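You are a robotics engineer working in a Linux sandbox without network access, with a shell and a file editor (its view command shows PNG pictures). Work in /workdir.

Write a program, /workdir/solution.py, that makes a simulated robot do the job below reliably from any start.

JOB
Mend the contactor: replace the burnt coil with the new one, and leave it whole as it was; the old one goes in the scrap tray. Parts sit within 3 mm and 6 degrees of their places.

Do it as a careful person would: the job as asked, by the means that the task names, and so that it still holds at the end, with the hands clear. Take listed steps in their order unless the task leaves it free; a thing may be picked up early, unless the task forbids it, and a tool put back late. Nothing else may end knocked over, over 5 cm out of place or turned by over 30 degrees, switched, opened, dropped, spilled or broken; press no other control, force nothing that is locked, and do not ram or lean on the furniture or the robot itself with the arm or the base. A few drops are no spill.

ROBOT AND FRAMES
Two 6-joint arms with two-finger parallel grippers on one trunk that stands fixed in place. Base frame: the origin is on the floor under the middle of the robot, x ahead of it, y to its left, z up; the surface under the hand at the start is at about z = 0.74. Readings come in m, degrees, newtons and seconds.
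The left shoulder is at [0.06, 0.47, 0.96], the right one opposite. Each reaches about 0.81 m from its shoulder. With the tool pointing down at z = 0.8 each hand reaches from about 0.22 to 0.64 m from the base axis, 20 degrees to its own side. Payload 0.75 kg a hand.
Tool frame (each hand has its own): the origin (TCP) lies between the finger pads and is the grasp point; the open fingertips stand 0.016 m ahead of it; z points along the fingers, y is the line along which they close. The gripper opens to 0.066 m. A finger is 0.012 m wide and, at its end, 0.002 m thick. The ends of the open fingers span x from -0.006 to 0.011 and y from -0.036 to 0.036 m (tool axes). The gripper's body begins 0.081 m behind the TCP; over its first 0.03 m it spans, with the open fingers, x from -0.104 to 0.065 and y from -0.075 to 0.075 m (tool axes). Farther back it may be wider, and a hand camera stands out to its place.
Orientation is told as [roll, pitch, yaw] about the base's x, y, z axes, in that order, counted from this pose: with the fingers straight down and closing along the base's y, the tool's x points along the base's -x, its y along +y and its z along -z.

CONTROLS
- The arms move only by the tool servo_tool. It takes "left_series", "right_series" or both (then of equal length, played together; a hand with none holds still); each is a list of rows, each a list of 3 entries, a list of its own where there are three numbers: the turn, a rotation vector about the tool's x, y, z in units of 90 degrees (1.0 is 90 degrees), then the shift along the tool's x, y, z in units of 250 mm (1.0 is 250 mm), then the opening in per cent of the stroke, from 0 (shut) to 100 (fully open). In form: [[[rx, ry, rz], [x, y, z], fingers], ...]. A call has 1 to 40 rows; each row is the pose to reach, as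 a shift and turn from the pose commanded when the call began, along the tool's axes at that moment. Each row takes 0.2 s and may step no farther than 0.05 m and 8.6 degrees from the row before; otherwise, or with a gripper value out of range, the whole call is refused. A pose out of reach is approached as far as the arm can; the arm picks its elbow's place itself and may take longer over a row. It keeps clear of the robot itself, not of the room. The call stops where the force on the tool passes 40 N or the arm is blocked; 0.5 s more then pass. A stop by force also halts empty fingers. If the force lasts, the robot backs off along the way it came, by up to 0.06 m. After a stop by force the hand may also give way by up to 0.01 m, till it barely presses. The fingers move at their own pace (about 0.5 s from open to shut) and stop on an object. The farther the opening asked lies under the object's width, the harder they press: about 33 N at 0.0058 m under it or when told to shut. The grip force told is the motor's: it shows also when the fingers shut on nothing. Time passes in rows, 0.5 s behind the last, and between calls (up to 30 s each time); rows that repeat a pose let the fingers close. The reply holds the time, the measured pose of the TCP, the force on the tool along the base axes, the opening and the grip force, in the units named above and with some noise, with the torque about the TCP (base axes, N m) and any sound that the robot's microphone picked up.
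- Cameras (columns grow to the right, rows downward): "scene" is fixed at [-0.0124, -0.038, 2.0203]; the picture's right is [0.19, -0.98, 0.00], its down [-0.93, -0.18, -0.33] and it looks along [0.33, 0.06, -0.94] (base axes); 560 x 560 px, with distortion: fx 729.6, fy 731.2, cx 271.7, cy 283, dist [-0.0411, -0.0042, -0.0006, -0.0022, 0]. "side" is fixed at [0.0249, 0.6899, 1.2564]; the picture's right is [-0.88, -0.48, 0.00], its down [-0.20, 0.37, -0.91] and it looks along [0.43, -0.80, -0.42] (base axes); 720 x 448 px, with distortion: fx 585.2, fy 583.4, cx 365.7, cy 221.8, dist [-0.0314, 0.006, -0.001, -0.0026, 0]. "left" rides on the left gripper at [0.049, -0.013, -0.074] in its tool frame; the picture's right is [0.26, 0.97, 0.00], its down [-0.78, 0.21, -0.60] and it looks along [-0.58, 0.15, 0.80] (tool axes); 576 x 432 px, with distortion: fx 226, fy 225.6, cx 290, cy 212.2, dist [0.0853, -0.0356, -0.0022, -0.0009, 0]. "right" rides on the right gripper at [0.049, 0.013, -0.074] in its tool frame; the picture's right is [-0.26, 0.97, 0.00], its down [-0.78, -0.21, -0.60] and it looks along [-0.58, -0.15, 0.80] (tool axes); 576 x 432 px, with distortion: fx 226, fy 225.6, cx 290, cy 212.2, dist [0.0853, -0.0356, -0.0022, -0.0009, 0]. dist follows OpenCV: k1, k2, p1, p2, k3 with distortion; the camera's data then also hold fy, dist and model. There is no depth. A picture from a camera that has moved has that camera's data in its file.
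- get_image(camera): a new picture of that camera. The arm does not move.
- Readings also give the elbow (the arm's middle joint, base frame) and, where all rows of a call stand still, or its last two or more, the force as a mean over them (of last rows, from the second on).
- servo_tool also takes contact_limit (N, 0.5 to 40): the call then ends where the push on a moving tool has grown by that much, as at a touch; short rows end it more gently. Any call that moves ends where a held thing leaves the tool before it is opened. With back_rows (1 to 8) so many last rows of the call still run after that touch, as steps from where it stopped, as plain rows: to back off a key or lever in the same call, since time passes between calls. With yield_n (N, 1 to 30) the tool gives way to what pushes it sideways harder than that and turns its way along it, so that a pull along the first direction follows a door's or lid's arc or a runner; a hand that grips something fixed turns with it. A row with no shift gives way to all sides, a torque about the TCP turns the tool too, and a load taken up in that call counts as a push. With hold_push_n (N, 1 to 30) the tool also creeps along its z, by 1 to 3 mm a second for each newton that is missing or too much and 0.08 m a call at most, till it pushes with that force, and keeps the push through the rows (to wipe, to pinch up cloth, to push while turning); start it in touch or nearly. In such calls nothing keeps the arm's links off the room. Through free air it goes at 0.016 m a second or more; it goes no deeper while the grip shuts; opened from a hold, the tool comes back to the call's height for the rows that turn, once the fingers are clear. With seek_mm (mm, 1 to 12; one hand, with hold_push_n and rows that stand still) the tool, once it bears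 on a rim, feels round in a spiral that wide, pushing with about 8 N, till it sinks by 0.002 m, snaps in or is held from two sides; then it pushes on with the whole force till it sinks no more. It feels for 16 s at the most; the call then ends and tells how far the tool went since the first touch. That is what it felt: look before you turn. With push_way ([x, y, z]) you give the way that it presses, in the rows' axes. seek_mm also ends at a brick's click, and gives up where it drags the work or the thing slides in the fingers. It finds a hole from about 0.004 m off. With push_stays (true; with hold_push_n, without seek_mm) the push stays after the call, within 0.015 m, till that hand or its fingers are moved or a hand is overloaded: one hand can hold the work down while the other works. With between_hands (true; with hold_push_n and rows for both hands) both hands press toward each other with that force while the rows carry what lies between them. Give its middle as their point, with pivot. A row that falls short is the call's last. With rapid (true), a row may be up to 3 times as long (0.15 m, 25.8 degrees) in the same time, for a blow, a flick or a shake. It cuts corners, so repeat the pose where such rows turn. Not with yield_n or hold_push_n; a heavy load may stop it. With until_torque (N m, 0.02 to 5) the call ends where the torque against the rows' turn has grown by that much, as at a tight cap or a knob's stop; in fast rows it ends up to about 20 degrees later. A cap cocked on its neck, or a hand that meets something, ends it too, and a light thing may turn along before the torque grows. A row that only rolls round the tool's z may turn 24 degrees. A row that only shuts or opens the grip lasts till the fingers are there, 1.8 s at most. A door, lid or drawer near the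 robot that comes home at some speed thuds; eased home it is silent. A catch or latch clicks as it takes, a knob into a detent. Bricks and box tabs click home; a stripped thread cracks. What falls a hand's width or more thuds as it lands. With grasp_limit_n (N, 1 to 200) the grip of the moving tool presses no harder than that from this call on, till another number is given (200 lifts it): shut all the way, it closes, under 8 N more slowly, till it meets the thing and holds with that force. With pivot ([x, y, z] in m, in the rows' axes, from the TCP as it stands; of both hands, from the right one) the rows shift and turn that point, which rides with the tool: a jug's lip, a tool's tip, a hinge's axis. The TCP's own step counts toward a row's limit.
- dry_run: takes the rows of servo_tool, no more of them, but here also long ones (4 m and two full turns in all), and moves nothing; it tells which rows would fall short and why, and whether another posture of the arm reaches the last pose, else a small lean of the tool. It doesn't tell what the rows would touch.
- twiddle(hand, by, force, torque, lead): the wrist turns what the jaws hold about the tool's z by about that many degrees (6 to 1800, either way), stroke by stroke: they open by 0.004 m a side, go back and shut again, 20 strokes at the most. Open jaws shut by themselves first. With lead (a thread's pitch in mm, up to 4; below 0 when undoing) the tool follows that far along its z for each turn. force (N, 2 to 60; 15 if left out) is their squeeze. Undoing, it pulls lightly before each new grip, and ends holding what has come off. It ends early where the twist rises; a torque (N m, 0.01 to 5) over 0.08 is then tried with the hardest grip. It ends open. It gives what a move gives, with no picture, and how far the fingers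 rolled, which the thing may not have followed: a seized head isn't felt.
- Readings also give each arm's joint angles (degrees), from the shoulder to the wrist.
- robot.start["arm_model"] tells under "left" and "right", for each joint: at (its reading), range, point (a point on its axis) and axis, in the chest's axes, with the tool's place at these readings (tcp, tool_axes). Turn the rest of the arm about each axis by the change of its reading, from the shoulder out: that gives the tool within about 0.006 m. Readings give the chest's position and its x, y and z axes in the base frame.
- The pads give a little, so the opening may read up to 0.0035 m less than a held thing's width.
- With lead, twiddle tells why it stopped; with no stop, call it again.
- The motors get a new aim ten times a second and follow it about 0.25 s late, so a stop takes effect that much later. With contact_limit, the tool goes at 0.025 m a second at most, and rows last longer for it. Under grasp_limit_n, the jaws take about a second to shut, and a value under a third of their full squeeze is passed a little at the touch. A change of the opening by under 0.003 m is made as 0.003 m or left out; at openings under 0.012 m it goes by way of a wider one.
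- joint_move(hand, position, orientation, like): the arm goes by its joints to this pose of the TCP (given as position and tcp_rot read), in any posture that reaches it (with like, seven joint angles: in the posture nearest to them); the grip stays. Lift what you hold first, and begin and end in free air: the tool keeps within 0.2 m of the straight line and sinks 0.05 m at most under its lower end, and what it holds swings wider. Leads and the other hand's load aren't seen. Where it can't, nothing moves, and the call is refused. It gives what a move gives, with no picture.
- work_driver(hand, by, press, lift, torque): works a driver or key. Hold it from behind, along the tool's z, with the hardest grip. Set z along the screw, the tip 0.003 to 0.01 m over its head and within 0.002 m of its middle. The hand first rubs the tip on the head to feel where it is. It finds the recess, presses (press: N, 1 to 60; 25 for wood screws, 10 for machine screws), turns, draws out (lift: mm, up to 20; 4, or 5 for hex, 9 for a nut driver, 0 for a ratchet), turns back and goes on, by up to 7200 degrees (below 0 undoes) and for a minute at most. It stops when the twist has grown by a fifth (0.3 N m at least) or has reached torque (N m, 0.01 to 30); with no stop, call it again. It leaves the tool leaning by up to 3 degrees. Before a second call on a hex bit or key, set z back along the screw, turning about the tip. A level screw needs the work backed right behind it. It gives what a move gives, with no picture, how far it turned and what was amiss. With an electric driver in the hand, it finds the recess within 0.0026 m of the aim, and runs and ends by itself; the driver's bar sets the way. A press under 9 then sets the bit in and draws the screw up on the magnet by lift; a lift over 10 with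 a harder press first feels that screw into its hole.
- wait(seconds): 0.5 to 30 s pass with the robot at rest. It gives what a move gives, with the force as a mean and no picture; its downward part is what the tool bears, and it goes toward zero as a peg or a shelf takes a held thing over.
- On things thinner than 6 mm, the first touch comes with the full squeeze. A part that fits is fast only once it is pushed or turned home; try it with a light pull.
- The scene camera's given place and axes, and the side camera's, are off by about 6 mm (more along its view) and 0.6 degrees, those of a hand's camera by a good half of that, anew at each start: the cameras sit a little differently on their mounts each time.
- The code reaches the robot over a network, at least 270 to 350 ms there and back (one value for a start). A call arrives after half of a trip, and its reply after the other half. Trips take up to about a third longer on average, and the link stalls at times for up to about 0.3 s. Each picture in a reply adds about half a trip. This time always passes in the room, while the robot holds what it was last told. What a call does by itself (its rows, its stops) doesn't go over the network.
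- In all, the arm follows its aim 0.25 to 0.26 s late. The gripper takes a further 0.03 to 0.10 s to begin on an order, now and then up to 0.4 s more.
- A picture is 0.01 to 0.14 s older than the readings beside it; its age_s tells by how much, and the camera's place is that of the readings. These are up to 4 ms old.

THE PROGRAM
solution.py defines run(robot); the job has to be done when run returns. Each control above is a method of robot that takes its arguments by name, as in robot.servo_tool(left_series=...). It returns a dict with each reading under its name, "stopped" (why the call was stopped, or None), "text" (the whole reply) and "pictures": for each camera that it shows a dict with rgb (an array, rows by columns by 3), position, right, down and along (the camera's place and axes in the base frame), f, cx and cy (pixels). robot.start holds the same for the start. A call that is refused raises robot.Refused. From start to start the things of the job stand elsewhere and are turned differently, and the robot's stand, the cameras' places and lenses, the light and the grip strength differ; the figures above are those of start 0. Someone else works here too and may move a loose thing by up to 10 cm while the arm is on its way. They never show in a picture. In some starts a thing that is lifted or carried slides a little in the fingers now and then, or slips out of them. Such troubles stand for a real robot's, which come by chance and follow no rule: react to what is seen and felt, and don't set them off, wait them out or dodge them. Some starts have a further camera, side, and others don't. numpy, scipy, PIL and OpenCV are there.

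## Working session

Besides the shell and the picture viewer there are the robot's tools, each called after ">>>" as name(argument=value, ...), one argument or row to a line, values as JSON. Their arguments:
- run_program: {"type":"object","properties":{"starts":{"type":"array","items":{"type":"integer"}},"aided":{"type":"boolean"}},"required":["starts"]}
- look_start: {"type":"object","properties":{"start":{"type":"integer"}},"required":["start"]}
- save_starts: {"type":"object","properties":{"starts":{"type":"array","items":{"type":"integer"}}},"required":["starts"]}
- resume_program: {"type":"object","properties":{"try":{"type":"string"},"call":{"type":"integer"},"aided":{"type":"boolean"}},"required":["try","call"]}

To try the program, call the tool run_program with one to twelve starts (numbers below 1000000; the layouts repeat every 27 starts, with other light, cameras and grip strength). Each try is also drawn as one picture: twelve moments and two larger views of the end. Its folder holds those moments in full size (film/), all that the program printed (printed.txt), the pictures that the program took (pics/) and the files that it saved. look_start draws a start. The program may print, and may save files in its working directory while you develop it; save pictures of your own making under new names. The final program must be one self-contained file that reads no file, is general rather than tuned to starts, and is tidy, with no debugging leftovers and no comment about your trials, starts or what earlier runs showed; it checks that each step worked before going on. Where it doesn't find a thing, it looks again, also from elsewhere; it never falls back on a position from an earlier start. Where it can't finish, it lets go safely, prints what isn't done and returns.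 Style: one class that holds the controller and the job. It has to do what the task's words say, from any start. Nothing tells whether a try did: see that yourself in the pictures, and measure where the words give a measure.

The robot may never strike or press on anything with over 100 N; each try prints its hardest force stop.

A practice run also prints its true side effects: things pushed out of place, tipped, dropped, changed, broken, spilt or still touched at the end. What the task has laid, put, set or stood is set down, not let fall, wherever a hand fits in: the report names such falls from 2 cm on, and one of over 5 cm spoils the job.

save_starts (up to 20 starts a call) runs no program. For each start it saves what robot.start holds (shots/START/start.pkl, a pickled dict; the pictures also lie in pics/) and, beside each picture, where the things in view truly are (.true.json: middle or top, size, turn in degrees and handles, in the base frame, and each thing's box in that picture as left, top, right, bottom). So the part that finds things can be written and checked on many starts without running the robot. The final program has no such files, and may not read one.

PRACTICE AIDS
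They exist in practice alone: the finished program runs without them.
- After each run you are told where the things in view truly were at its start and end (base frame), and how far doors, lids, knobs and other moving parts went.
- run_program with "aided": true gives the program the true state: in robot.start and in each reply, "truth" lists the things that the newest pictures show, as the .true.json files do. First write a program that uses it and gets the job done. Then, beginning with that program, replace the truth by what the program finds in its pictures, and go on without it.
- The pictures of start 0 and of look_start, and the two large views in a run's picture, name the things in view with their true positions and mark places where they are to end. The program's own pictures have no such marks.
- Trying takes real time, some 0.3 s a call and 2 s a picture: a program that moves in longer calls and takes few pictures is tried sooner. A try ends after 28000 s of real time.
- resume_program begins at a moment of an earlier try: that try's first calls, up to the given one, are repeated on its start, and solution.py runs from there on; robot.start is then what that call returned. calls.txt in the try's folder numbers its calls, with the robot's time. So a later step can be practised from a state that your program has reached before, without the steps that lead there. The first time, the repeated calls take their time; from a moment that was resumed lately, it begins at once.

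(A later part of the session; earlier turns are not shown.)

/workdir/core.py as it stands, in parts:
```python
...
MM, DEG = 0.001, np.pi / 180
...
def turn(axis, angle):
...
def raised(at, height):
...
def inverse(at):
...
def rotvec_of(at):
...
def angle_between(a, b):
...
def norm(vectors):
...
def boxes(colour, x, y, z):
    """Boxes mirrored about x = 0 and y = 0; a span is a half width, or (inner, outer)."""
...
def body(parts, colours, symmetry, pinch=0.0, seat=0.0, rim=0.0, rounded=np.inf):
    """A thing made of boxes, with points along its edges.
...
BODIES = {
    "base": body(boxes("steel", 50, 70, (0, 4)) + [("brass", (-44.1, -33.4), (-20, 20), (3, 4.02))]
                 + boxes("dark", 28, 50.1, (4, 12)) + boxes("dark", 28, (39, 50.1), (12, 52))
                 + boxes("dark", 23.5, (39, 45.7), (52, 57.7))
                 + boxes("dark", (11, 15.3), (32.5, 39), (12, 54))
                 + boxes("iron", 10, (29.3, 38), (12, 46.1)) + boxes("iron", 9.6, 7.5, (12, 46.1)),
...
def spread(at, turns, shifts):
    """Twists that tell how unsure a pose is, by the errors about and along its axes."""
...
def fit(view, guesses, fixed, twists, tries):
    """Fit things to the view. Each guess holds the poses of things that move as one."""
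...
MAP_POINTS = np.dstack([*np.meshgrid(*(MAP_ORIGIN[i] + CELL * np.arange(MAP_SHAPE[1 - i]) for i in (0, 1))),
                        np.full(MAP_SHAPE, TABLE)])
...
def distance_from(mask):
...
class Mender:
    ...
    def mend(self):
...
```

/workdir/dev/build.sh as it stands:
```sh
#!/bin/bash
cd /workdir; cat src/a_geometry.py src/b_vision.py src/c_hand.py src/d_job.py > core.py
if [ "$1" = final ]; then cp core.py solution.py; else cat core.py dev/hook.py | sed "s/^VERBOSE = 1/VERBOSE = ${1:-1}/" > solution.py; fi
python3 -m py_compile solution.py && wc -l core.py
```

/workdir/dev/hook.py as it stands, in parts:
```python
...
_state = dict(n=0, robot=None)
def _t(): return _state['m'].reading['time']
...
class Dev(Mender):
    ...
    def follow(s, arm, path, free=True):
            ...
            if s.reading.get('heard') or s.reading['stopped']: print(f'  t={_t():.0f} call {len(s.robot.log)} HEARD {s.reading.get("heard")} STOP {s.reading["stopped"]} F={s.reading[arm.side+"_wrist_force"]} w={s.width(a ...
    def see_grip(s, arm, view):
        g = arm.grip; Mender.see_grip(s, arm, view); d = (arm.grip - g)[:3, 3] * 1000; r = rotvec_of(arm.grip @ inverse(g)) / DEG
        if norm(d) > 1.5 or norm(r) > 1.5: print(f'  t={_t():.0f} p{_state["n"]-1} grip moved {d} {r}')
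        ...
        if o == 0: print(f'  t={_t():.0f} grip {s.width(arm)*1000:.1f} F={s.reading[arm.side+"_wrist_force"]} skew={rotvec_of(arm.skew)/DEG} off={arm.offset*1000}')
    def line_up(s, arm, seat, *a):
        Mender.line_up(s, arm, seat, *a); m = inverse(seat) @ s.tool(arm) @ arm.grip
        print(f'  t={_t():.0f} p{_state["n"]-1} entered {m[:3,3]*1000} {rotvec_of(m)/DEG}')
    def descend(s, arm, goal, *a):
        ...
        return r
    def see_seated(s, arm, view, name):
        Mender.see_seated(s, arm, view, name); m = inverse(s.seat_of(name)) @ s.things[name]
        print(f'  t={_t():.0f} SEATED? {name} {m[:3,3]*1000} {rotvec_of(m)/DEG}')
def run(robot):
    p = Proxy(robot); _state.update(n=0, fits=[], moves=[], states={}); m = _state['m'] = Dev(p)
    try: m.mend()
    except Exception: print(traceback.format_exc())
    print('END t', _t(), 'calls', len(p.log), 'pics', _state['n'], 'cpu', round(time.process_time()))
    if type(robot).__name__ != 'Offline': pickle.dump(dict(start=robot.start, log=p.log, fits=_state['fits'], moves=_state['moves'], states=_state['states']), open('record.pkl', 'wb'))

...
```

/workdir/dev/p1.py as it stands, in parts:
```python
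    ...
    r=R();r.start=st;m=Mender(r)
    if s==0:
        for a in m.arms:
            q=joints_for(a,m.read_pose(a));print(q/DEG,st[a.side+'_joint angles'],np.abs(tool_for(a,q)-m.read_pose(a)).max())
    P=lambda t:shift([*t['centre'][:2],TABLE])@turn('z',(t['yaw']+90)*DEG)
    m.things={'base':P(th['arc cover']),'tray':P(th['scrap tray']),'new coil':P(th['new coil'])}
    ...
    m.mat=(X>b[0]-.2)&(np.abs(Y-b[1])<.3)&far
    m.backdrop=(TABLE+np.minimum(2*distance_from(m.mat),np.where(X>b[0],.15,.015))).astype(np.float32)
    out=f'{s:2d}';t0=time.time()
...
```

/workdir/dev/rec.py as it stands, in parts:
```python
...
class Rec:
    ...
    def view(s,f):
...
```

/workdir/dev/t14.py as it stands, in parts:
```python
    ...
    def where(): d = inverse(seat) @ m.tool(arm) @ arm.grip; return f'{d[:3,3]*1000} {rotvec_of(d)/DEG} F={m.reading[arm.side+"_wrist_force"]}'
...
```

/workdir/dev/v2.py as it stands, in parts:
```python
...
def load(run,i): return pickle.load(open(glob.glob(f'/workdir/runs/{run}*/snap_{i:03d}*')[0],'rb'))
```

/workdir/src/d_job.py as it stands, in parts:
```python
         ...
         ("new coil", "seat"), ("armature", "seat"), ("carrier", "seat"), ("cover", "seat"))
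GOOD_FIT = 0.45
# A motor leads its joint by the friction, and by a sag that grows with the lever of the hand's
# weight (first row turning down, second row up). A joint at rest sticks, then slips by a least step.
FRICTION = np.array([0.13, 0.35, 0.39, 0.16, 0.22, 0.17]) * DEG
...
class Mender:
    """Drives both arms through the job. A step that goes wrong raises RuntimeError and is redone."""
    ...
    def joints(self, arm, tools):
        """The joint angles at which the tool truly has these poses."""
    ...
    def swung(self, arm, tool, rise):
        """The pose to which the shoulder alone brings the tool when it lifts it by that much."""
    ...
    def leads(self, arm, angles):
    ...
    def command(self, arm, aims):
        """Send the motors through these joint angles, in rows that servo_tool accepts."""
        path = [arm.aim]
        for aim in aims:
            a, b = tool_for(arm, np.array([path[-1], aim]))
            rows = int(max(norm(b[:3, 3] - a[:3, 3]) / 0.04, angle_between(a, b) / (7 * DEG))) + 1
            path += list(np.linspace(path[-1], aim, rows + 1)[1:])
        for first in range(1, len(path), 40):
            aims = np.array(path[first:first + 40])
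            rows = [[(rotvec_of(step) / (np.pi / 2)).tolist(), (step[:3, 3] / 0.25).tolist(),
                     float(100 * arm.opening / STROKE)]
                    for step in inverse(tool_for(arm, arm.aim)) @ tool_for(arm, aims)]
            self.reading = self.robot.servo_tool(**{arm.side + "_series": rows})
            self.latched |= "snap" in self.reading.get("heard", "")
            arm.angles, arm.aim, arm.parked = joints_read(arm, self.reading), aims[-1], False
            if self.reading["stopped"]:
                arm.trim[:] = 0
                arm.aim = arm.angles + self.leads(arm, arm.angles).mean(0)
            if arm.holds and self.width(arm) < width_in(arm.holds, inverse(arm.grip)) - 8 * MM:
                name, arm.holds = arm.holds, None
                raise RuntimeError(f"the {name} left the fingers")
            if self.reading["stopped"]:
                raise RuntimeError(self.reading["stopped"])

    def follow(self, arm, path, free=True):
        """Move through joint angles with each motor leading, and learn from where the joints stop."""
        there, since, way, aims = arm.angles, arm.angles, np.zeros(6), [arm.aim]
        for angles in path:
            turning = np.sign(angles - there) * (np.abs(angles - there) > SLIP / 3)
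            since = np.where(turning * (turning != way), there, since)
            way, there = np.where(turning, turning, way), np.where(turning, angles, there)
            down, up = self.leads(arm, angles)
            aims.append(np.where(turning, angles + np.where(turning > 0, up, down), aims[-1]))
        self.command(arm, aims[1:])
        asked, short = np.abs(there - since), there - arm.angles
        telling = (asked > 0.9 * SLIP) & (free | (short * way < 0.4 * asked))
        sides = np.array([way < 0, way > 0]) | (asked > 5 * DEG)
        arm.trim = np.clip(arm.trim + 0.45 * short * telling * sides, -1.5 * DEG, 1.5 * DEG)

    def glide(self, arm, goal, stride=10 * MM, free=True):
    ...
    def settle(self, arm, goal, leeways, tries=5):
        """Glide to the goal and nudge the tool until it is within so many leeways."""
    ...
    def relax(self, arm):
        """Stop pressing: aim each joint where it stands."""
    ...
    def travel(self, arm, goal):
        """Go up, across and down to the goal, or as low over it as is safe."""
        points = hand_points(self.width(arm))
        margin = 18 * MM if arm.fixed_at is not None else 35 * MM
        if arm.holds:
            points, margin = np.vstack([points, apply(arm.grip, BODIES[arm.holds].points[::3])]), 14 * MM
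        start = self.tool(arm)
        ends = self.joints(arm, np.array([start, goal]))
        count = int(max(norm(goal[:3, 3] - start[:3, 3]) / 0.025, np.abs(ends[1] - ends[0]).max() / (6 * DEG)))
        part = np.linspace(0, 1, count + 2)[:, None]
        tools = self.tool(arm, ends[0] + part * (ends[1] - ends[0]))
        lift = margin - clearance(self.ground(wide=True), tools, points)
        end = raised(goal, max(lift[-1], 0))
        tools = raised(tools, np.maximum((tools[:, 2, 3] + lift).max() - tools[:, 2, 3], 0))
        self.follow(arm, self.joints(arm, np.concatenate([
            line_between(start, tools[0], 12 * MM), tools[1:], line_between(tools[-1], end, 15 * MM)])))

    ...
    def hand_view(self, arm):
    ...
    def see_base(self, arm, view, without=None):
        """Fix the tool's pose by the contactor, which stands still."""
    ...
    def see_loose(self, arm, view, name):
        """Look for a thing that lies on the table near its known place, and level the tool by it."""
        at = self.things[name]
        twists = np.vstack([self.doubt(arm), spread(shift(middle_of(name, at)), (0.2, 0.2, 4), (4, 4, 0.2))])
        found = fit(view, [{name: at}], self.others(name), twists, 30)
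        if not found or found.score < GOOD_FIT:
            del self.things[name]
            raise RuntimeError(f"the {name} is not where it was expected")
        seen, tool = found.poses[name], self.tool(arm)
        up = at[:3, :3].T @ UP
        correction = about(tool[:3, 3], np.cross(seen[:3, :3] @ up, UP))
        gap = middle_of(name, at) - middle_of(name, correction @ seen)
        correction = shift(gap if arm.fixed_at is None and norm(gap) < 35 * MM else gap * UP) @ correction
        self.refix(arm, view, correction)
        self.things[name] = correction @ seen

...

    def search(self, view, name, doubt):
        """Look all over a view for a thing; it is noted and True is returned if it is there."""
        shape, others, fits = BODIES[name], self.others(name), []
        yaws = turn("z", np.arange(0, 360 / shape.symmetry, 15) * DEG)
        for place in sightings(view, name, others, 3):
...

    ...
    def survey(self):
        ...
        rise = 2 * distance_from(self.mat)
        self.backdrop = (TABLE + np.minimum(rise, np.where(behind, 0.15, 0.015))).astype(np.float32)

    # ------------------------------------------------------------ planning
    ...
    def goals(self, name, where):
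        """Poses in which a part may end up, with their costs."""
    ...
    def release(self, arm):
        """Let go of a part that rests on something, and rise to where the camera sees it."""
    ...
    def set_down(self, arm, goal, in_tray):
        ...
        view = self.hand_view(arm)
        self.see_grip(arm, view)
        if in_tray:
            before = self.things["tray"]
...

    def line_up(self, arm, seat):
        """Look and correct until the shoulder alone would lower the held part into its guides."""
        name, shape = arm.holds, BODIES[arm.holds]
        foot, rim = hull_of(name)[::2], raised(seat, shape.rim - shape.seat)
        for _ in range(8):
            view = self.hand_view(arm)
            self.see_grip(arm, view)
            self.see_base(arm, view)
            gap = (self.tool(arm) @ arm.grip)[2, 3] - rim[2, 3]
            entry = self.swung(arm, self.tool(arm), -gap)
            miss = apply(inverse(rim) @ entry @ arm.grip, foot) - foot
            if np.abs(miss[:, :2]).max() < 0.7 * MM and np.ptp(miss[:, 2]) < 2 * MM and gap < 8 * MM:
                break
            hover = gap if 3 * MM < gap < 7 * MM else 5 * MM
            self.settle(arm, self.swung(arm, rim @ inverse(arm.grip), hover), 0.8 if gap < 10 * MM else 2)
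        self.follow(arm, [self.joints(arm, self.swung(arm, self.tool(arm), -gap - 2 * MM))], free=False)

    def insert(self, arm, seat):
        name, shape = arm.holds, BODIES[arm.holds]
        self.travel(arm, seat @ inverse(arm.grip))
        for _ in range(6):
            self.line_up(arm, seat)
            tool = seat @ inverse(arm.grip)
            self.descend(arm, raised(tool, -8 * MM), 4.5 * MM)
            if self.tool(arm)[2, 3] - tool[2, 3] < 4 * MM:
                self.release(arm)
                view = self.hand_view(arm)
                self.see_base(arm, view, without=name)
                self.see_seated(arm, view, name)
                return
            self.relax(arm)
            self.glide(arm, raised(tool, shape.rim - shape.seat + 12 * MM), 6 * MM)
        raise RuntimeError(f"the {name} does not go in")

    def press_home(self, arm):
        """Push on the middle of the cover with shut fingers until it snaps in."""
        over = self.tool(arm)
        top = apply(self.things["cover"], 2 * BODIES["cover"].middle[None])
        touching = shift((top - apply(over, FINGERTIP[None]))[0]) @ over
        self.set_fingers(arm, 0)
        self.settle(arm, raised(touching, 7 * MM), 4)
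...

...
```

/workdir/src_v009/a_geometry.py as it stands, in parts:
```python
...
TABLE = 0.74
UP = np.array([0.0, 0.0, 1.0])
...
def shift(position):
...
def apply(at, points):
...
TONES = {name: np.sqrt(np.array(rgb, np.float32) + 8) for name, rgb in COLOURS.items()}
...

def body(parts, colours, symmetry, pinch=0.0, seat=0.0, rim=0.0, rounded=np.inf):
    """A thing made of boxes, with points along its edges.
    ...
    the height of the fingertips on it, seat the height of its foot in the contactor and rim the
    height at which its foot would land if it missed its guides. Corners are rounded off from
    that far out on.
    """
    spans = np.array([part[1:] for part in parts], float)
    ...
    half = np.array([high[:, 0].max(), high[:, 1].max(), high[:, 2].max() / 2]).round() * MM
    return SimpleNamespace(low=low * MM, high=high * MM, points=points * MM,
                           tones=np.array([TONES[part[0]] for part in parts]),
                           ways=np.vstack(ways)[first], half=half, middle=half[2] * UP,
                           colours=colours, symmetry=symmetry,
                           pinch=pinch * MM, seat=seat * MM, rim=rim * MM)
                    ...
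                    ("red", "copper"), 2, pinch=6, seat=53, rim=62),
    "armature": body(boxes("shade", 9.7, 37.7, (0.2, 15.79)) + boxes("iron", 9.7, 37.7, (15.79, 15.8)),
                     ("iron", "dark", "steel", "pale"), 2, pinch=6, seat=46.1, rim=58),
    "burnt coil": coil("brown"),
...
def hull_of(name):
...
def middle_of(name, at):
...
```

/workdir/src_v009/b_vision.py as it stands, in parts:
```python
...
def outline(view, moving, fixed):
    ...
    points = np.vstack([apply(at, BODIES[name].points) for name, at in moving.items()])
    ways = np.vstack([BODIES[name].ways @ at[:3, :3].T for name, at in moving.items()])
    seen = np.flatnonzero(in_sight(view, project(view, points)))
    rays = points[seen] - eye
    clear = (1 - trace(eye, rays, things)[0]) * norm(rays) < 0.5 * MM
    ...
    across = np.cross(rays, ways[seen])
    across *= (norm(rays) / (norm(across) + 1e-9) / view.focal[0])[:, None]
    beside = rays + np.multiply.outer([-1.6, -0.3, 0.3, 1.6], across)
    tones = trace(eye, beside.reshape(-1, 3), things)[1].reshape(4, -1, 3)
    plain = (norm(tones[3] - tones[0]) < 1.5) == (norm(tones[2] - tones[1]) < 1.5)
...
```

```bash
cd /workdir && cat > dev/k2.py <<'E'
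exec(open('/workdir/dev/rec.py').read())
for run in sys.argv[1:]:
    R=Rec(run)
    for f in R.fits:
        n=list(f['guesses'][0])
        if len(n)==1 and n[0] in('armature','carrier','cover','new coil') and f['tries']==12 and len(f['twists'])==6 and abs(norm(f['twists'][2,:3])/DEG-1)<.01:
            n=n[0]; v=R.view(f); g=f['guesses'][0][n]; base=f['fixed']['base']
            likes=raised(base,BODIES[n].seat)@turn('z',np.arange(BODIES[n].symmetry)*np.pi); seat=likes[np.argmin(angle_between(g,likes))]
            out=f'{run} p{f["pic"]} {n:9s}'
            for lab,at in (('seat',seat),('low8',raised(seat,-8*MM)),('t+6',raised(seat,-4*MM)@turn('x',6*DEG)),('t-6',raised(seat,-4*MM)@turn('x',-6*DEG))):
                a=fit(v,[{n:at}],f['fixed'],spread(at,(.1,.1,.6),(.6,.6,.2)),4)
                out+=f' {lab} {a.score:.2f}'
                if lab=='seat': d=inverse(seat)@a.poses[n]; out+=f'{d[:2,3]*1000}'
            b=fit(v,[{n:raised(seat,3*MM)}],f['fixed'],spread(seat,(4,3,1.5),(1.5,1.5,4)),40); d=inverse(seat)@b.poses[n]
            print(out,f'free {b.score:.2f} {d[:3,3]*1000} {rotvec_of(d)/DEG}')
E
python3 dev/k2.py 012_start1 012_start2 012_start3 012_start5 2>&1 | cut -c1-200
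```

```text
012_start1 p32 new coil  seat 0.93[ 0.53 -0.19] low8 0.27 t+6 0.39 t-6 0.34 free 0.94 [ 0.44 -0.2   0.72] [0.62 0.48 0.11]
012_start1 p43 armature  seat 0.79[ 0.17 -0.35] low8 0.44 t+6 0.52 t-6 0.64 free 0.84 [0.09 0.09 2.11] [ 0.79 -0.54 -0.05]
012_start1 p48 carrier   seat 0.75[ 0.42 -0.3 ] low8 0.28 t+6 0.31 t-6 0.41 free 0.80 [0.32 0.18 1.25] [-0.31  0.24  0.12]
012_start1 p53 cover     seat 0.87[0.17 0.09] low8 0.27 t+6 0.46 t-6 0.32 free 0.91 [-0.39  0.3   1.61] [ 0.08  0.77 -0.49]
012_start2 p28 new coil  seat 0.96[ 0.49 -0.68] low8 0.52 t+6 0.46 t-6 0.46 free 0.98 [ 0.81 -0.94  1.36] [-0.19 -0.39 -0.18]
012_start2 p35 armature  seat 0.77[ 0.96 -0.11] low8 0.33 t+6 0.51 t-6 0.52 free 0.87 [ 1.11 -1.84  0.58] [ 0.79 -0.91 -0.32]
012_start2 p40 carrier   seat 0.74[ 0.51 -1.74] low8 0.14 t+6 0.29 t-6 0.15 free 0.78 [ 0.18 -1.19  1.38] [ 0.26  0.55 -0.33]
012_start2 p46 cover     seat 0.89[0.03 0.09] low8 0.25 t+6 0.45 t-6 0.34 free 0.97 [-0.48  0.18  1.6 ] [-0.53  0.62 -0.49]
012_start3 p27 new coil  seat 0.89[0.6  0.58] low8 0.23 t+6 0.19 t-6 0.35 free 0.92 [0.62 0.47 0.9 ] [ 0.4  -0.16  0.06]
012_start3 p51 armature  seat 0.72[ 0.89 -0.83] low8 0.28 t+6 0.53 t-6 0.52 free 0.89 [1.16 0.96 1.82] [-3.76 -1.82 -0.57]
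012_start3 p76 armature  seat 0.82[-0.16  1.02] low8 0.51 t+6 0.63 t-6 0.66 free 0.88 [-0.44  0.81  5.96] [ 4.33 -0.52  0.66]
012_start3 p87 armature  seat 0.73[-0.33 -0.02] low8 0.54 t+6 0.63 t-6 0.69 free 0.82 [-0.25  1.02  4.35] [ 1.47 -0.37 -0.21]
012_start3 p104 armature  seat 0.70[-0.15  0.43] low8 0.56 t+6 0.56 t-6 0.47 free 0.86 [-0.25  0.99  4.37] [ 3.   -0.67  0.43]
012_start3 p126 armature  seat 0.60[0.58 1.01] low8 0.34 t+6 0.41 t-6 0.48 free 0.80 [ 0.11 -0.61  5.49] [-1.   -0.92 -0.43]
012_start5 p27 new coil  seat 0.85[-0.62 -0.58] low8 0.18 t+6 0.43 t-6 0.22 free 0.89 [-0.92 -0.64  0.49] [-0.54  0.59  0.03]
012_start5 p56 armature  seat 0.77[ 0.83 -0.66] low8 0.43 t+6 0.55 t-6 0.63 free 0.87 [0.88 0.05 1.15] [-0.48 -0.45 -0.19]
012_start5 p70 carrier   seat 0.90[-0.71  1.95] low8 0.36 t+6 0.25 t-6 0.62 free 0.94 [-0.72  1.78  1.67] [-1.08 -0.54  0.05]
012_start5 p81 cover     seat 0.79[0.31 0.01] low8 0.25 t+6 0.40 t-6 0.22 free 0.96 [-0.33  0.55  2.48] [-0.47  0.65 -0.11]
```

```bash
cd /workdir && cat > dev/k3.py <<'E'
exec(open('/workdir/dev/rec.py').read())
cases=[]
for run in ['012_start1','012_start2','012_start3','012_start5']:
    R=Rec(run); first=True
    for f in R.fits:
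        n=list(f['guesses'][0])
        if n==['armature'] and f['tries']==12 and len(f['twists'])==6 and abs(norm(f['twists'][2,:3])/DEG-1)<.01:
            cases.append(('seat',run,f['pic'],R.view(f),raised(f['fixed']['base'],.046),f['fixed']))
        elif n==['armature'] and first:
            first=False; cases.append(('held',run,f['pic'],R.view(f),f['guesses'][0]['armature'],f['fixed']))
        elif n==['base','armature','burnt coil'] and f['found']:
            v=R.view(f); v.camera=f['guesses'][0]['base']@inverse(f['found']['poses']['base'])@v.camera
            fx={**f['fixed'],**f['guesses'][0]}; at=fx.pop('armature'); cases.append(('orig',run,f['pic'],v,at,fx))
pickle.dump(cases,open('/tmp/cases.pkl','wb'))
for hx,hy,z0,z1 in ((9.7,37.7,.2,15.8),(10,38,0,16),(10,38,.3,15.4),(10.2,38.2,0,16)):
    BODIES['armature']=body(boxes("shade", hx, hy, (z0, z1-.01)) + boxes("iron", hx, hy, (z1-.01, z1)),("iron",),2,pinch=6,seat=46,rim=58)
    print(hx,hy,z0,z1);D=[]
    for kind,run,pic,v,at,fx in cases:
        a=fit(v,[{'armature':at}],fx,spread(at,(.1,.1,.6),(.6,.6,.2)),4)
        b=fit(v,[{'armature':at}],fx,spread(at,(4,3,1.5),(1.5,1.5,4)),20); d=inverse(at)@b.poses['armature']
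        D.append([a.score,b.score,*d[:3,3]*1000,*rotvec_of(d)/DEG])
        if len(sys.argv)>1: print('  ',kind,run,pic,np.array(D[-1]))
    D=np.array(D);K=np.array([c[0] for c in cases])
    for k in ('orig','seat','held'): print(' ',k,D[K==k].mean(0),D[K==k].std(0))
E
python3 dev/k3.py | cut -c1-200
```

```text
9.7 37.7 0.2 15.8
  orig [ 0.71  0.82  0.13  0.07  1.47 -1.17 -1.51 -0.21] [0.05 0.07 0.53 0.62 0.84 1.51 1.84 0.26]
  seat [ 0.73  0.85  0.28 -0.36  3.34  0.25 -0.68 -0.03] [0.07 0.03 0.6  0.99 1.79 3.39 0.53 0.45]
  held [ 0.65  0.75  0.44 -0.47 -1.23  0.55 -0.68  0.55] [0.07 0.02 0.68 0.77 1.05 1.49 1.06 0.29]
10 38 0 16
  orig [ 0.72  0.83  0.04 -0.26 -0.21 -0.69 -0.63 -0.1 ] [0.05 0.06 0.59 0.77 1.2  1.16 1.58 0.32]
  seat [ 0.77  0.86  0.45 -0.67  0.31  0.28 -0.41 -0.1 ] [0.06 0.04 0.5  0.66 1.28 1.85 0.81 0.34]
  held [ 0.48  0.7   0.26 -0.94 -1.37 -0.04 -0.13 -0.17] [0.1  0.04 0.34 0.62 0.58 0.92 0.97 0.27]
10 38 0.3 15.4
  orig [ 0.72  0.83  0.05 -0.41  0.3  -0.66 -0.55 -0.06] [0.04 0.06 0.58 0.8  1.14 0.99 1.58 0.26]
  seat [ 0.79  0.84  0.45 -0.89  1.19  0.54 -0.66 -0.08] [0.06 0.05 0.49 0.76 1.24 2.54 0.82 0.37]
  held [ 0.59  0.7   0.6  -0.85 -1.21  1.24 -0.59  0.21] [0.08 0.04 0.83 0.7  1.19 1.25 1.03 0.44]
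10.2 38.2 0 16
  orig [ 0.68  0.81  0.12 -0.95 -0.94 -1.29 -0.65 -0.14] [0.06 0.04 0.51 0.6  1.6  0.8  1.43 0.27]
  seat [ 0.72  0.79  0.31 -0.15  0.26 -0.38 -0.14 -0.22] [0.08 0.07 0.24 1.3  1.27 2.69 0.96 0.38]
  held [ 0.44  0.66  0.73 -1.43 -2.57  0.64 -0.63 -0.04] [0.09 0.04 0.81 0.69 1.09 1.17 0.87 0.45]
```

```bash
cd /workdir && cp -r src src_v012 && python3 - <<'E'
import re
p='src/a_geometry.py';s=open(p).read()
s=s.replace('''def body(parts, colours, symmetry, pinch=0.0, seat=0.0, rim=0.0, rounded=np.inf):''','''def body(parts, colours, symmetry, pinch=0.0, seat=0.0, rim=0.0, rounded=np.inf, bevel=0.0):''')
s=s.replace('''Corners are rounded off from
    that far out on.
''','''Its corners are rounded off from
    that far out on, and its edges by the radius bevel.
''')
s=s.replace('''    return SimpleNamespace(low=low * MM, high=high * MM, points=points * MM,
                           tones=np.array([TONES[part[0]] for part in parts]),
                           ways=np.vstack(ways)[first], half=half, middle=half[2] * UP,
''','''    points, ways = points * MM, np.vstack(ways)[first]
    return SimpleNamespace(low=low * MM, high=high * MM, half=half, middle=half[2] * UP,
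                           tones=np.array([TONES[part[0]] for part in parts]), points=points, ways=ways,
                           bevels=bevel * MM * np.sign(points - half[2] * UP) * (1 - ways),
''')
s=s.replace('''boxes("shade", 9.7, 37.7, (0.2, 15.79)) + boxes("iron", 9.7, 37.7, (15.79, 15.8)),
                     ("iron", "dark", "steel", "pale"), 2, pinch=6, seat=46.1, rim=58),''','''boxes("shade", 10, 38, (0, 15.99)) + boxes("iron", 10, 38, (15.99, 16)),
                     ("iron", "dark", "steel", "pale"), 2, pinch=6, seat=46.1, rim=58, bevel=1.2),''')
open(p,'w').write(s)
p='src/b_vision.py';s=open(p).read()
s=s.replace('''    ways = np.vstack([BODIES[name].ways @ at[:3, :3].T for name, at in moving.items()])
''','''    ways = np.vstack([BODIES[name].ways @ at[:3, :3].T for name, at in moving.items()])
    bevels = np.vstack([BODIES[name].bevels @ at[:3, :3].T for name, at in moving.items()])
''')
s=s.replace('''    across *= (norm(rays) / (norm(across) + 1e-9) / view.focal[0])[:, None]
    beside = rays + np.multiply.outer([-1.6, -0.3, 0.3, 1.6], across)
''','''    across /= norm(across)[:, None] + 1e-9
    jut, radius = (bevels[seen] * across).sum(1), norm(bevels[seen]) / np.sqrt(2)
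    points[seen] -= across * (jut - np.clip(jut, -radius, radius))[:, None]
    beside = rays + np.multiply.outer([-1.6, -0.3, 0.3, 1.6], across * norm(rays)[:, None] / view.focal[0])
''')
open(p,'w').write(s)
E
dev/build.sh 1; sed -i 's/^for hx,hy,z0,z1 in .*/for hx,hy,z0,z1,bv in ((10,38,0,16,.6),(10,38,0,16,1),(10,38,0,16,1.5),(10,38,0,16,2)):/; s/pinch=6,seat=46,rim=58)/pinch=6,seat=46,rim=58,bevel=bv)/; s/print(hx,hy,z0,z1)/print(bv)/' dev/k3.py; python3 dev/k3.py | cut -c1-200
```

```text
1133 core.py
0.6
  orig [ 0.72  0.83  0.07 -0.34  0.09 -0.74 -0.59 -0.11] [0.06 0.06 0.6  0.75 1.12 1.07 1.59 0.28]
  seat [ 0.79  0.88  0.57 -0.72  1.09  0.95 -1.03 -0.04] [0.06 0.03 0.64 0.52 1.76 3.09 0.64 0.39]
  held [ 0.57  0.7   0.62 -0.57 -1.42  1.24 -0.72  0.26] [0.08 0.03 0.84 0.65 1.66 1.04 0.99 0.5 ]
1
  orig [ 0.72  0.83  0.05 -0.3   0.34 -0.75 -0.49 -0.12] [0.05 0.06 0.61 0.7  1.08 1.04 1.67 0.27]
  seat [ 0.79  0.88  0.59 -0.39  1.25  0.24 -1.03 -0.09] [0.05 0.02 0.62 0.85 1.88 2.8  0.65 0.37]
  held [ 0.62  0.72  0.62 -0.23 -0.91  1.52 -1.2   0.41] [0.06 0.03 0.85 0.55 1.8  1.06 1.24 0.63]
1.5
  orig [ 0.72  0.82  0.06 -0.09  0.85 -0.67 -0.66 -0.1 ] [0.05 0.05 0.61 0.77 1.17 0.94 1.59 0.25]
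  seat [ 0.78  0.87  0.56 -0.5   1.72  0.42 -0.91 -0.06] [0.04 0.03 0.64 0.55 1.83 2.86 0.77 0.4 ]
  held [ 0.66  0.71  0.55  0.05 -0.39  1.67 -1.14  0.41] [0.05 0.02 0.84 0.62 1.64 1.19 1.32 0.66]
2
  orig [ 0.72  0.83  0.03  0.14  1.33 -0.76 -0.72 -0.1 ] [0.06 0.05 0.66 0.82 1.26 1.11 1.67 0.31]
  seat [ 0.76  0.86  0.55 -0.15  1.85 -0.07 -0.74 -0.08] [0.05 0.03 0.63 1.05 1.47 1.82 0.76 0.4 ]
  held [ 0.66  0.69  0.48 -0.11  0.02  1.13 -1.06  0.3 ] [0.03 0.03 0.67 0.88 1.36 0.57 1.38 0.4 ]
```

```bash
cd /workdir && cp src_v012/a_geometry.py src_v012/b_vision.py src/ && python3 - <<'E'
p='src/a_geometry.py';s=open(p).read()
s=s.replace('boxes("shade", 9.7, 37.7, (0.2, 15.79)) + boxes("iron", 9.7, 37.7, (15.79, 15.8))','boxes("shade", 9.9, 37.9, (0.3, 15.69)) + boxes("iron", 9.9, 37.9, (15.69, 15.7))')
open(p,'w').write(s)

p='src/d_job.py';s=open(p).read()
def rep(a,b):
    global s
    assert s.count(a)==1,(s.count(a),a); s=s.replace(a,b)

rep('''            if self.reading["stopped"]:
                arm.trim[:] = 0
                arm.aim = arm.angles + self.leads(arm, arm.angles).mean(0)
''','''            trouble = self.reading["stopped"]
            if trouble:
                arm.aim, arm.trim[:] = arm.angles, 0
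            elif "out of reach" in self.reading["text"]:
                trouble = "a pose is out of reach"
                arm.aim = arm.angles + np.clip(arm.aim - arm.angles, *self.leads(arm, arm.angles))
''')
rep('''            if self.reading["stopped"]:
                raise RuntimeError(self.reading["stopped"])
''','''            if trouble:
                raise RuntimeError(trouble)
''')
rep('''        arm.trim = np.clip(arm.trim + 0.45 * short * telling * sides, -1.5 * DEG, 1.5 * DEG)
''','''        arm.trim += 0.45 * np.clip(short, -DEG, DEG) * telling * sides
        drift = arm.trim.mean(0) - np.clip(arm.trim.mean(0), -0.6 * DEG, 0.6 * DEG)
        arm.aim, arm.trim = arm.aim - drift, np.clip(arm.trim - drift, -1.2 * DEG, 1.2 * DEG)
''')
rep('''        """Go up, across and down to the goal, or as low over it as is safe."""''','''        """Go to the goal, or as low over it as is safe, rising no more than the ground demands."""''')
rep('''        tools = raised(tools, np.maximum((tools[:, 2, 3] + lift).max() - tools[:, 2, 3], 0))
''','''        apart = 0.025 * np.maximum(np.abs(part - part.T) * (count + 1) - 1.5, 0)
        tools = raised(tools, np.maximum((tools[:, 2, 3] + lift - 0.7 * apart).max(1) - tools[:, 2, 3], 0))
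''')
rep('''        twists = np.vstack([self.doubt(arm), spread(shift(middle_of(name, at)), (0.2, 0.2, 4), (4, 4, 0.2))])
''','''        doubt = self.doubt(arm)
        if name == "armature":  # too slim to tell the tool's tilt or height
            doubt = doubt * np.array([0.05, 0.05, 1, 1.3, 1.3, 0.25])[:, None]
        twists = np.vstack([doubt, spread(shift(middle_of(name, at)), (0.1, 0.1, 4), (4, 4, 0.1))])
''')
a=s.index('    def see_grip(');b=s.index('    def search(')
s=s[:a]+'''    def see_grip(self, arm, view, margin=0.1):
        """Measure how the held part sits between the fingers; a change has to fit better by the margin."""
        name, tool = arm.holds, self.tool(arm)
        guess, others, hold = [{name: tool @ arm.grip}], self.others(name), tool @ shift([0, 0, 10 * MM])
        fits = [fit(view, guess, others, spread(hold, turns, shifts), tries) for turns, shifts, tries in (
            ((0.1, 0.1, 0.1), (0.1, 0.1, 0.1), 1), ((0.6, 0.8, 0.6), (1.5, 0.8, 1.5), 12),
            ((0.8, 6, 0.8), (5, 0.8, 5), 40))]
        merits = [found.score - cost if found else 0 for found, cost in zip(fits, (0, margin, margin + 0.08))]
        found = fits[np.argmax(merits)]
        if not found or found.score < GOOD_FIT - 0.1:
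            raise RuntimeError(f"the {name} can't be made out in the hand")
        arm.grip = inverse(tool) @ found.poses[name]

    def see_seated(self, arm, view, name):
        """Measure where a part lies in or on the contactor, giving its seat the benefit of the doubt."""
        at, seat, others = self.things[name], self.goals(name, "seat")[0][0], self.others(name)
        fits = [fit(view, [{name: seat}], others, spread(seat, (0.1, 0.1, 0.6), (0.7, 0.7, 0.3)), 6),
                fit(view, [{name: at}], others, spread(at, (4, 3, 1.5), (1.5, 1.5, 4)), 40)]
        found = fits[np.argmax([found.score - cost if found else 0 for found, cost in zip(fits, (0, 0.22))])]
        if not found or found.score < GOOD_FIT - 0.1:
            del self.things[name]
            raise RuntimeError(f"the {name} can't be made out in the contactor")
        self.things[name] = found.poses[name]

'''+s[b:]
rep('''        self.backdrop = (TABLE + np.minimum(rise, np.where(behind, 0.15, 0.015))).astype(np.float32)
''','''        rise = np.where(MAP_POINTS[..., 0] < TRUNK[0], TRUNK[1], np.minimum(rise, np.where(behind, 0.15, 0.015)))
        self.backdrop = (TABLE + rise).astype(np.float32)
''')
rep('''GOOD_FIT = 0.45
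''','''GOOD_FIT = 0.45
TRUNK = (0.195, 0.11)  # how far ahead, and how high above the table, the hands must keep off the robot
''')
a=s.index('    def line_up(');b=s.index('    def press_home(')
s=s[:a]+'''    def line_up(self, arm, seat):
        """Look and correct until the shoulder alone would lower the held part into its guides."""
        name, shape = arm.holds, BODIES[arm.holds]
        foot, rim = hull_of(name)[::2], raised(seat, shape.rim - shape.seat)
        for look in range(5):
            view = self.hand_view(arm)
            self.see_grip(arm, view, 0.1 if name == "armature" else 0)
            self.see_base(arm, view)
            gap = (self.tool(arm) @ arm.grip)[2, 3] - rim[2, 3]
            entry = self.swung(arm, self.tool(arm), -gap)
            miss = apply(inverse(rim) @ entry @ arm.grip, foot) - foot
            if np.abs(miss[:, :2]).max() < (0.6 + 0.25 * look) * MM and np.ptp(miss[:, 2]) < 3 * MM and gap < 9 * MM:
                break
            hover = gap if 3 * MM < gap < 7 * MM else 5 * MM
            self.settle(arm, self.swung(arm, rim @ inverse(arm.grip), hover), 1.2 if gap < 10 * MM else 2, tries=4)
        gap = (self.tool(arm) @ arm.grip)[2, 3] - rim[2, 3]
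        self.follow(arm, [self.joints(arm, self.swung(arm, self.tool(arm), -gap - 4 * MM))], free=False)

    def sink(self, arm, seat):
        """Lower the held part to its seat, circling under light pressure wherever it lands on a rim."""
        shape, tool = BODIES[arm.holds], seat @ inverse(arm.grip)
        height = self.tool(arm)[2, 3] - tool[2, 3]
        landed = height > shape.rim - shape.seat - 2.5 * MM
        for radius in np.array([1.5, 1.8, 2.4, 3]) * MM:
            if landed:
                ring = apply(turn("z", np.arange(12) * np.pi / 6), np.array([[radius, 0, height - 4.5 * MM]]))
                self.follow(arm, self.joints(arm, shift(ring[:, 0]) @ tool), free=False)
            self.descend(arm, raised(tool, -8 * MM), 4.5 * MM)
            height = self.tool(arm)[2, 3] - tool[2, 3]
            landed = height > 3 * MM
            if not landed:
                break
        return height < 4 * MM

    def insert(self, arm, seat):
        name, shape = arm.holds, BODIES[arm.holds]
        self.glide(arm, raised(self.tool(arm), 20 * MM))
        self.see_grip(arm, self.hand_view(arm), 0)
        self.travel(arm, seat @ inverse(arm.grip))
        for _ in range(3):
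            self.line_up(arm, seat)
            if self.sink(arm, seat):
                self.release(arm)
                view = self.hand_view(arm)
                self.see_base(arm, view, without=name)
                self.see_seated(arm, view, name)
                return
            self.relax(arm)
            self.glide(arm, raised(seat @ inverse(arm.grip), shape.rim - shape.seat + 12 * MM), 6 * MM)
        raise RuntimeError(f"the {name} does not go in")

'''+s[b:]
rep('''        self.see_grip(arm, view)
        if in_tray:''','''        self.see_grip(arm, view, 0)
        if in_tray:''')
open(p,'w').write(s)
p='dev/hook.py';s=open(p).read()
rep('''    def see_grip(s, arm, view):
        g = arm.grip; Mender.see_grip(s, arm, view)''','''    def see_grip(s, arm, view, *a):
        g = arm.grip; Mender.see_grip(s, arm, view, *a)''')
rep('''    def see_seated(s''','''    def sink(s, arm, seat):
        r = Mender.sink(s, arm, seat); m = inverse(seat) @ s.tool(arm) @ arm.grip
        print(f'  t={_t():.0f} sunk {r} {m[:3,3]*1000} {rotvec_of(m)/DEG}'); return r
    def see_seated(s''')
open(p,'w').write(s)
p='dev/p1.py';s=open(p).read()
a=s.index('    if s==0:');b=s.index('    P=lambda');s=s[:a]+s[b:]
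rep('''    m.backdrop=(TABLE+np.minimum(2*distance_from(m.mat),np.where(X>b[0],.15,.015))).astype(np.float32)''','''    m.backdrop=(TABLE+np.where(X<TRUNK[0],TRUNK[1],np.minimum(2*distance_from(m.mat),np.where(X>b[0],.15,.015)))).astype(np.float32)''')
open(p,'w').write(s)
E
dev/build.sh 1; time python3 dev/p1.py "range(27)"
```

```text
1161 core.py
 0 |cov l 5/519>409[-10 185] |car l 10/520>337[-130 125] |arm l 10/519>511[ 90 165] |bur l 10/518>456 |new r 0/504>487[-130 -155] |new l 20/519>494 |arm l 10/511>519 |car l 10/337>520 |cov l 5/409>519 2.2
 1 |cov l -0/513>446[ 0 185] |car l 5/514>421[-120 -15] |arm l -0/523>355[-120 125] |bur l 5/511>513[-140 -155] |bur r 20/525>561 |new r 15/498>529[-140 -175] |new l 5/527>528 |arm l -0/355>523 |car l 5/421>514 |cov l -0/446>513 2.3
 2 |cov l 5/519>409[-10 185] |car l 10/520>378[-130  65] |arm l 10/520>311[-110 205] |bur l 15/506>528[-150 -155] |bur r 5/462>509 |new l -5/524>527 |arm l 10/311>520 |car l 10/378>520 |cov l 5/409>519 1.3
 3 |cov l 10/512>364[-10 185] |car r 10/521>463[ 130 -235] |arm r 10/521>509[ 110 -115] |bur r 10/519>352 |new r 5/418>535 |arm r 10/509>521 |car r 10/463>521 |cov l 10/364>512 0.9
 4 |cov l 5/519>409[-10 185] |car l 10/520>378[-130  65] |arm l 10/520>311[-110 205] |bur l 20/494>527[-130 -155] |bur r 5/471>511 |new l -5/537>527 |arm l 10/311>520 |car l 10/378>520 |cov l 5/409>519 1.6
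 5 |cov l 15/526>436[ 10 175] |car l 20/528>322[-110 195] |arm l 20/527>509[-130 -85] |bur r -40/541>313[-130 -205] |bur r 0/407>499 |new l 20/500>526 |arm l 20/509>527 |car l 20/322>528 |cov l 15/436>526 1.5
 6 |cov l -0/502>363[-10 175] |car l -0/520>484[110 155] |arm r 20/531>493[ 130 -185] |bur r 20/529>360 |new l 15/524>518[110 55] |new l 10/515>486 |arm r 20/493>531 |car l -0/484>520 |cov l -0/363>502 1.9
 7 |cov l -0/461>346[-20 175] |car l -0/475>398[-120  -5] |arm l -0/474>292[-120 135] |bur l -0/472>503[-120 -125] |bur r 5/522>512 |new l 10/497>496 |arm l -0/292>474 |car l -0/398>475 |cov l -0/346>461 2.9
 8 |cov l 5/519>384[-20 175] |car l 10/520>368[-120  95] |arm l 10/519>499[100 155] |bur l 10/518>470[-120 -25] |bur r 5/522>441 |new r -0/476>500[-120 -65] |new l 10/505>518 |arm l 10/499>519 |car l 10/368>520 |cov l 5/384>519 2.5
 9 |cov l 5/519>409[-10 185] |car l 10/520>393[-130  45] |arm l 10/519>320[-110 185] |bur l 10/518>493[-110 -55] |bur r 15/529>363 |new l 15/536>505 |arm l 10/320>519 |car l 10/393>520 |cov l 5/409>519 1.7
10 |cov l 10/518>449[ 0 175] |car l 10/529>435[-120  -5] |arm l 10/529>355[-120 135] |bur l 20/507>557 |new l 5/507>513[-140 -105] |new l 10/500>527 |arm l 10/355>529 |car l 10/435>529 |cov l 10/449>518 1.7
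11 |cov l 20/524>470[ 20 185] |car l 25/526>400[-120  45] |arm l -20/533>378[-80 185] |bur l 20/534>480[-120 -75] |bur r 20/517>520 |new r -5/517>529[-140 -115] |new l 20/514>534 |arm l -20/378>533 |car l 25/400>526 |cov l 20/470>524 1.7
12 |cov l -0/470>387[-10 185] |car l -0/482>301[-130 125] |arm l -0/481>285[-110 225] |bur l -0/479>414 |new l 15/516>510 |arm l -0/285>481 |car l -0/301>482 |cov l -0/387>470 0.6
13 |cov l 15/532>500[ 10 185] |car l 20/532>432[-130 -35] |arm l -20/530>372[-130 105] |bur l 20/530>569 |new l -20/523>460[-110 225] |new l -15/380>536 |arm l -20/372>530 |car l 20/432>532 |cov l 15/500>532 1.5
14 |cov l -0/499>402[-10 175] |car l -0/512>422[-130  -5] |arm l -0/512>340[-110 135] |bur l -0/510>477[-150 -85] |bur r 20/517>490 |new l -0/555>510 |arm l -0/340>512 |car l -0/422>512 |cov l -0/402>499 1.3
15 |cov l 15/526>436[ 10 175] |car l 20/528>353[-130 115] |arm l 20/527>348[-70 215] |bur l 20/526>461 |new r 40/527>543 |arm l 20/348>527 |car l 20/353>528 |cov l 15/436>526 2.1
16 |cov l 5/518>384[-20 175] |car l 10/520>368[-120  95] |arm l 10/519>499[100 155] |bur l 10/517>469[-120 -25] |bur r 5/522>458 |new r -30/440>528 |arm l 10/499>519 |car l 10/368>520 |cov l 5/384>518 1.8
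17 |cov l -0/470>387[-10 185] |car l -0/482>312[-130 105] |arm l -0/481>285[-110 225] |bur l 15/449>522 |new l -0/399>479 |arm l -0/285>481 |car l -0/312>482 |cov l -0/387>470 0.6
18 |cov l 10/518>450[ 0 175] |car l 10/530>435[-120  -5] |arm l 10/529>355[-120 135] |bur l 30/491>532[-120 -225] |bur r 20/444>526 |new l 10/507>527 |arm l 10/355>529 |car l 10/435>530 |cov l 10/450>518 1.3
19 |cov l -0/502>363[-10 175] |car l -0/520>496[110 135] |arm l 5/503>518[190 215] |bur r 20/529>408 |new l 20/538>457 |arm l 5/518>503 |car l -0/496>520 |cov l -0/363>502 0.9
20 |cov l 15/526>436[ 10 175] |car l 20/528>367[-130  95] |arm l 20/527>525[110 195] |bur l 20/526>509[-130 -85] |bur r 0/505>499 |new r -0/372>521[-130 -65] |new l 20/514>526 |arm l 20/525>527 |car l 20/367>528 |cov l 15/436>526 3.1
21 |cov l 15/527>436[ 10 175] |car l 20/528>367[-130  95] |arm l 20/528>330[-90 215] |bur l 20/526>443[-130  -5] |bur r 15/525>443 |new r -0/504>520[-130 -65] |new l 20/514>526 |arm l 20/330>528 |car l 20/367>528 |cov l 15/436>527 2.6
22 |cov l 5/519>384[-20 175] |car l 10/520>368[-120  95] |arm l 10/520>281[-120 215] |bur l 10/518>452[-120  -5] |bur r 10/523>458 FAIL |arm l 10/281>520 |car l 10/368>520 |cov l 5/384>519 2.8
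23 |cov l -0/499>402[-10 175] |car l -0/513>363[-130  75] |arm l -0/512>510[ 90 155] |bur l 5/498>521[-130 -145] |bur r 10/511>527 |new l -0/450>510 |arm l -0/510>512 |car l -0/363>513 |cov l -0/402>499 1.7
24 |cov l 20/524>470[ 20 185] |car l 25/526>400[-120  45] |arm l -20/533>378[-80 185] |bur l 35/507>523[-140 -195] |bur r 20/416>531 |new l 20/484>534 |arm l -20/378>533 |car l 25/400>526 |cov l 20/470>524 1.2
25 |cov l 10/519>450[ 0 175] |car l 10/530>435[-120  -5] |arm l 10/529>356[-120 135] |bur l 15/517>523[ -80 -125] |bur r 20/538>414 |new r 30/533>504[-140 -85] |new l -10/532>525 |arm l 10/356>529 |car l 10/435>530 |cov l 10/450>519 2.1
26 |cov l 5/519>409[-10 185] |car l 10/520>393[-130  45] |arm l 10/519>511[ 90 165] |bur l 30/474>521[-130 -195] |bur r 5/439>511 |new l 10/501>518 |arm l 10/511>519 |car l 10/393>520 |cov l 5/409>519 1.7
real	0m48.606s
user	0m43.004s
sys	0m5.517s
```

```bash
cd /workdir && python3 - <<'E'
import json,glob
for s in range(27):
    th={}
    for f in glob.glob(f'/workdir/shots/{s}/pics/*.true.json'):
        for t in json.load(open(f))['things']:
            if 'centre' in t: th[t['name']]=t
    print(s,[(k[:7],[round(x*1000) for x in th[k]['centre'][:2]],round(th[k]['yaw'])) for k in ('arc cover','new coil','scrap tray','leaflet') if k in th])
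E
ls shots/22/pics
```

```text
0 [('arc cov', [450, 95], -90), ('new coi', [405, -106], -133), ('scrap t', [329, 59], 97), ('leaflet', [699, 50], -98)]
1 [('arc cov', [500, 195], -90), ('new coi', [400, -48], 18), ('scrap t', [505, -20], -90)]
2 [('arc cov', [450, 95], -90), ('new coi', [340, 41], -177), ('scrap t', [412, -80], -176), ('leaflet', [636, 79], -82)]
3 [('arc cov', [350, -5], -90), ('new coi', [299, -109], -146), ('scrap t', [355, -220], -90), ('leaflet', [572, -47], -79)]
4 [('arc cov', [450, 95], -90), ('new coi', [329, 31], 119), ('scrap t', [455, -120], -90), ('leaflet', [654, 85], -92)]
5 [('arc cov', [450, 45], -90), ('new coi', [353, 118], -172), ('scrap t', [455, -170], -90)]
6 [('arc cov', [350, 45], -90), ('new coi', [476, 73], 66), ('scrap t', [355, -170], -90), ('leaflet', [630, -17], -92)]
7 [('arc cov', [400, 145], -90), ('new coi', [491, 188], 89), ('scrap t', [405, -70], -90), ('leaflet', [676, 122], -103)]
8 [('arc cov', [400, 45], -90), ('new coi', [314, -69], 100), ('scrap t', [405, -170], -90), ('leaflet', [717, 89], -89)]
9 [('arc cov', [450, 95], -90), ('new coi', [291, -33], -134), ('scrap t', [319, -144], -1), ('leaflet', [643, 19], -90)]
10 [('arc cov', [500, 145], -90), ('new coi', [329, 25], 70), ('scrap t', [487, 9], -84)]
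11 [('arc cov', [500, 95], -90), ('new coi', [322, -48], 125), ('scrap t', [493, -67], -106), ('leaflet', [775, 54], -89)]
12 [('arc cov', [450, 195], -90), ('new coi', [332, -21], 150), ('scrap t', [325, 156], 11), ('leaflet', [632, 168], -85)]
13 [('arc cov', [550, 195], -90), ('new coi', [414, 8], 75), ('scrap t', [542, 47], 68)]
14 [('arc cov', [450, 145], -90), ('new coi', [324, -18], 28), ('scrap t', [455, -70], -90), ('leaflet', [684, 131], -95)]
15 [('arc cov', [450, 45], -90), ('new coi', [357, -118], 119), ('scrap t', [331, 11], 87)]
16 [('arc cov', [400, 45], -90), ('new coi', [314, -221], 91), ('scrap t', [373, -114], -84), ('leaflet', [672, 16], -89)]
17 [('arc cov', [450, 195], -90), ('new coi', [333, 179], -134), ('scrap t', [343, -31], 131), ('leaflet', [650, 141], -80)]
18 [('arc cov', [500, 145], -90), ('new coi', [321, 1], -28), ('scrap t', [505, -70], -90), ('leaflet', [737, 201], -87)]
19 [('arc cov', [350, 45], -90), ('new coi', [475, 24], -57), ('scrap t', [357, -100], 73), ('leaflet', [661, 42], -95)]
20 [('arc cov', [450, 45], -90), ('new coi', [286, -177], 87), ('scrap t', [455, -170], -90), ('leaflet', [714, 9], -98)]
21 [('arc cov', [450, 45], -90), ('new coi', [340, -53], 102), ('scrap t', [455, -170], -90), ('leaflet', [652, 26], -93)]
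22 [('arc cov', [400, 45], -90), ('new coi', [557, -105], -175), ('scrap t', [374, -89], -89)]
23 [('arc cov', [450, 145], -90), ('new coi', [315, 100], 16), ('scrap t', [455, -70], -90), ('leaflet', [671, 192], -92)]
24 [('arc cov', [500, 95], -90), ('new coi', [368, 7], -56), ('scrap t', [501, -59], -38)]
25 [('arc cov', [500, 145], -90), ('new coi', [528, -39], 29), ('scrap t', [356, -87], -142), ('leaflet', [708, 123], -99)]
26 [('arc cov', [450, 95], -90), ('new coi', [316, -1], -69), ('scrap t', [455, -120], -90), ('leaflet', [689, 28], -90)]
000_left.json
000_left.png
000_left.true.json
000_right.json
000_right.png
000_right.true.json
000_scene.json
000_scene.png
000_scene.true.json
000_side.json
000_side.png
000_side.true.json
```

```bash
cd /workdir && python3 - <<'E'
p='dev/hook.py';s=open(p).read()
s=s.replace('''    try: m.mend()
    except Exception: print(traceback.format_exc())
    print('END t', _t(), 'calls', len(p.log), 'pics', _state['n'], 'cpu', round(time.process_time()))
''','''    import io, contextlib; buf = io.StringIO()
    with contextlib.redirect_stdout(buf):
        try: m.mend()
        except Exception: print('CRASH', traceback.format_exc())
        print('END t', _t(), 'calls', len(p.log), 'pics', _state['n'], 'cpu', round(time.process_time()))
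    if type(robot).__name__ != 'Offline': open('log.txt', 'w').write(buf.getvalue())
    print('\\n'.join([l[:90] for l in buf.getvalue().split('\\n') if l.startswith(('Moving', 'Not done', 'END', 'CRASH')) or 'snap' in l][-7:]))
''')
open(p,'w').write(s)
E
cat > dev/log.sh <<'E'
#!/bin/bash
for r in /workdir/runs/$1; do echo == $r; f=$r/log.txt; [ -f $f ] || f=$r/printed.txt; grep -v "mv t" $f | grep -v "   fit" | grep -v "   mount" | cut -c1-${2:-170}; done
E
dev/build.sh 2
```

```text
1161 core.py
```

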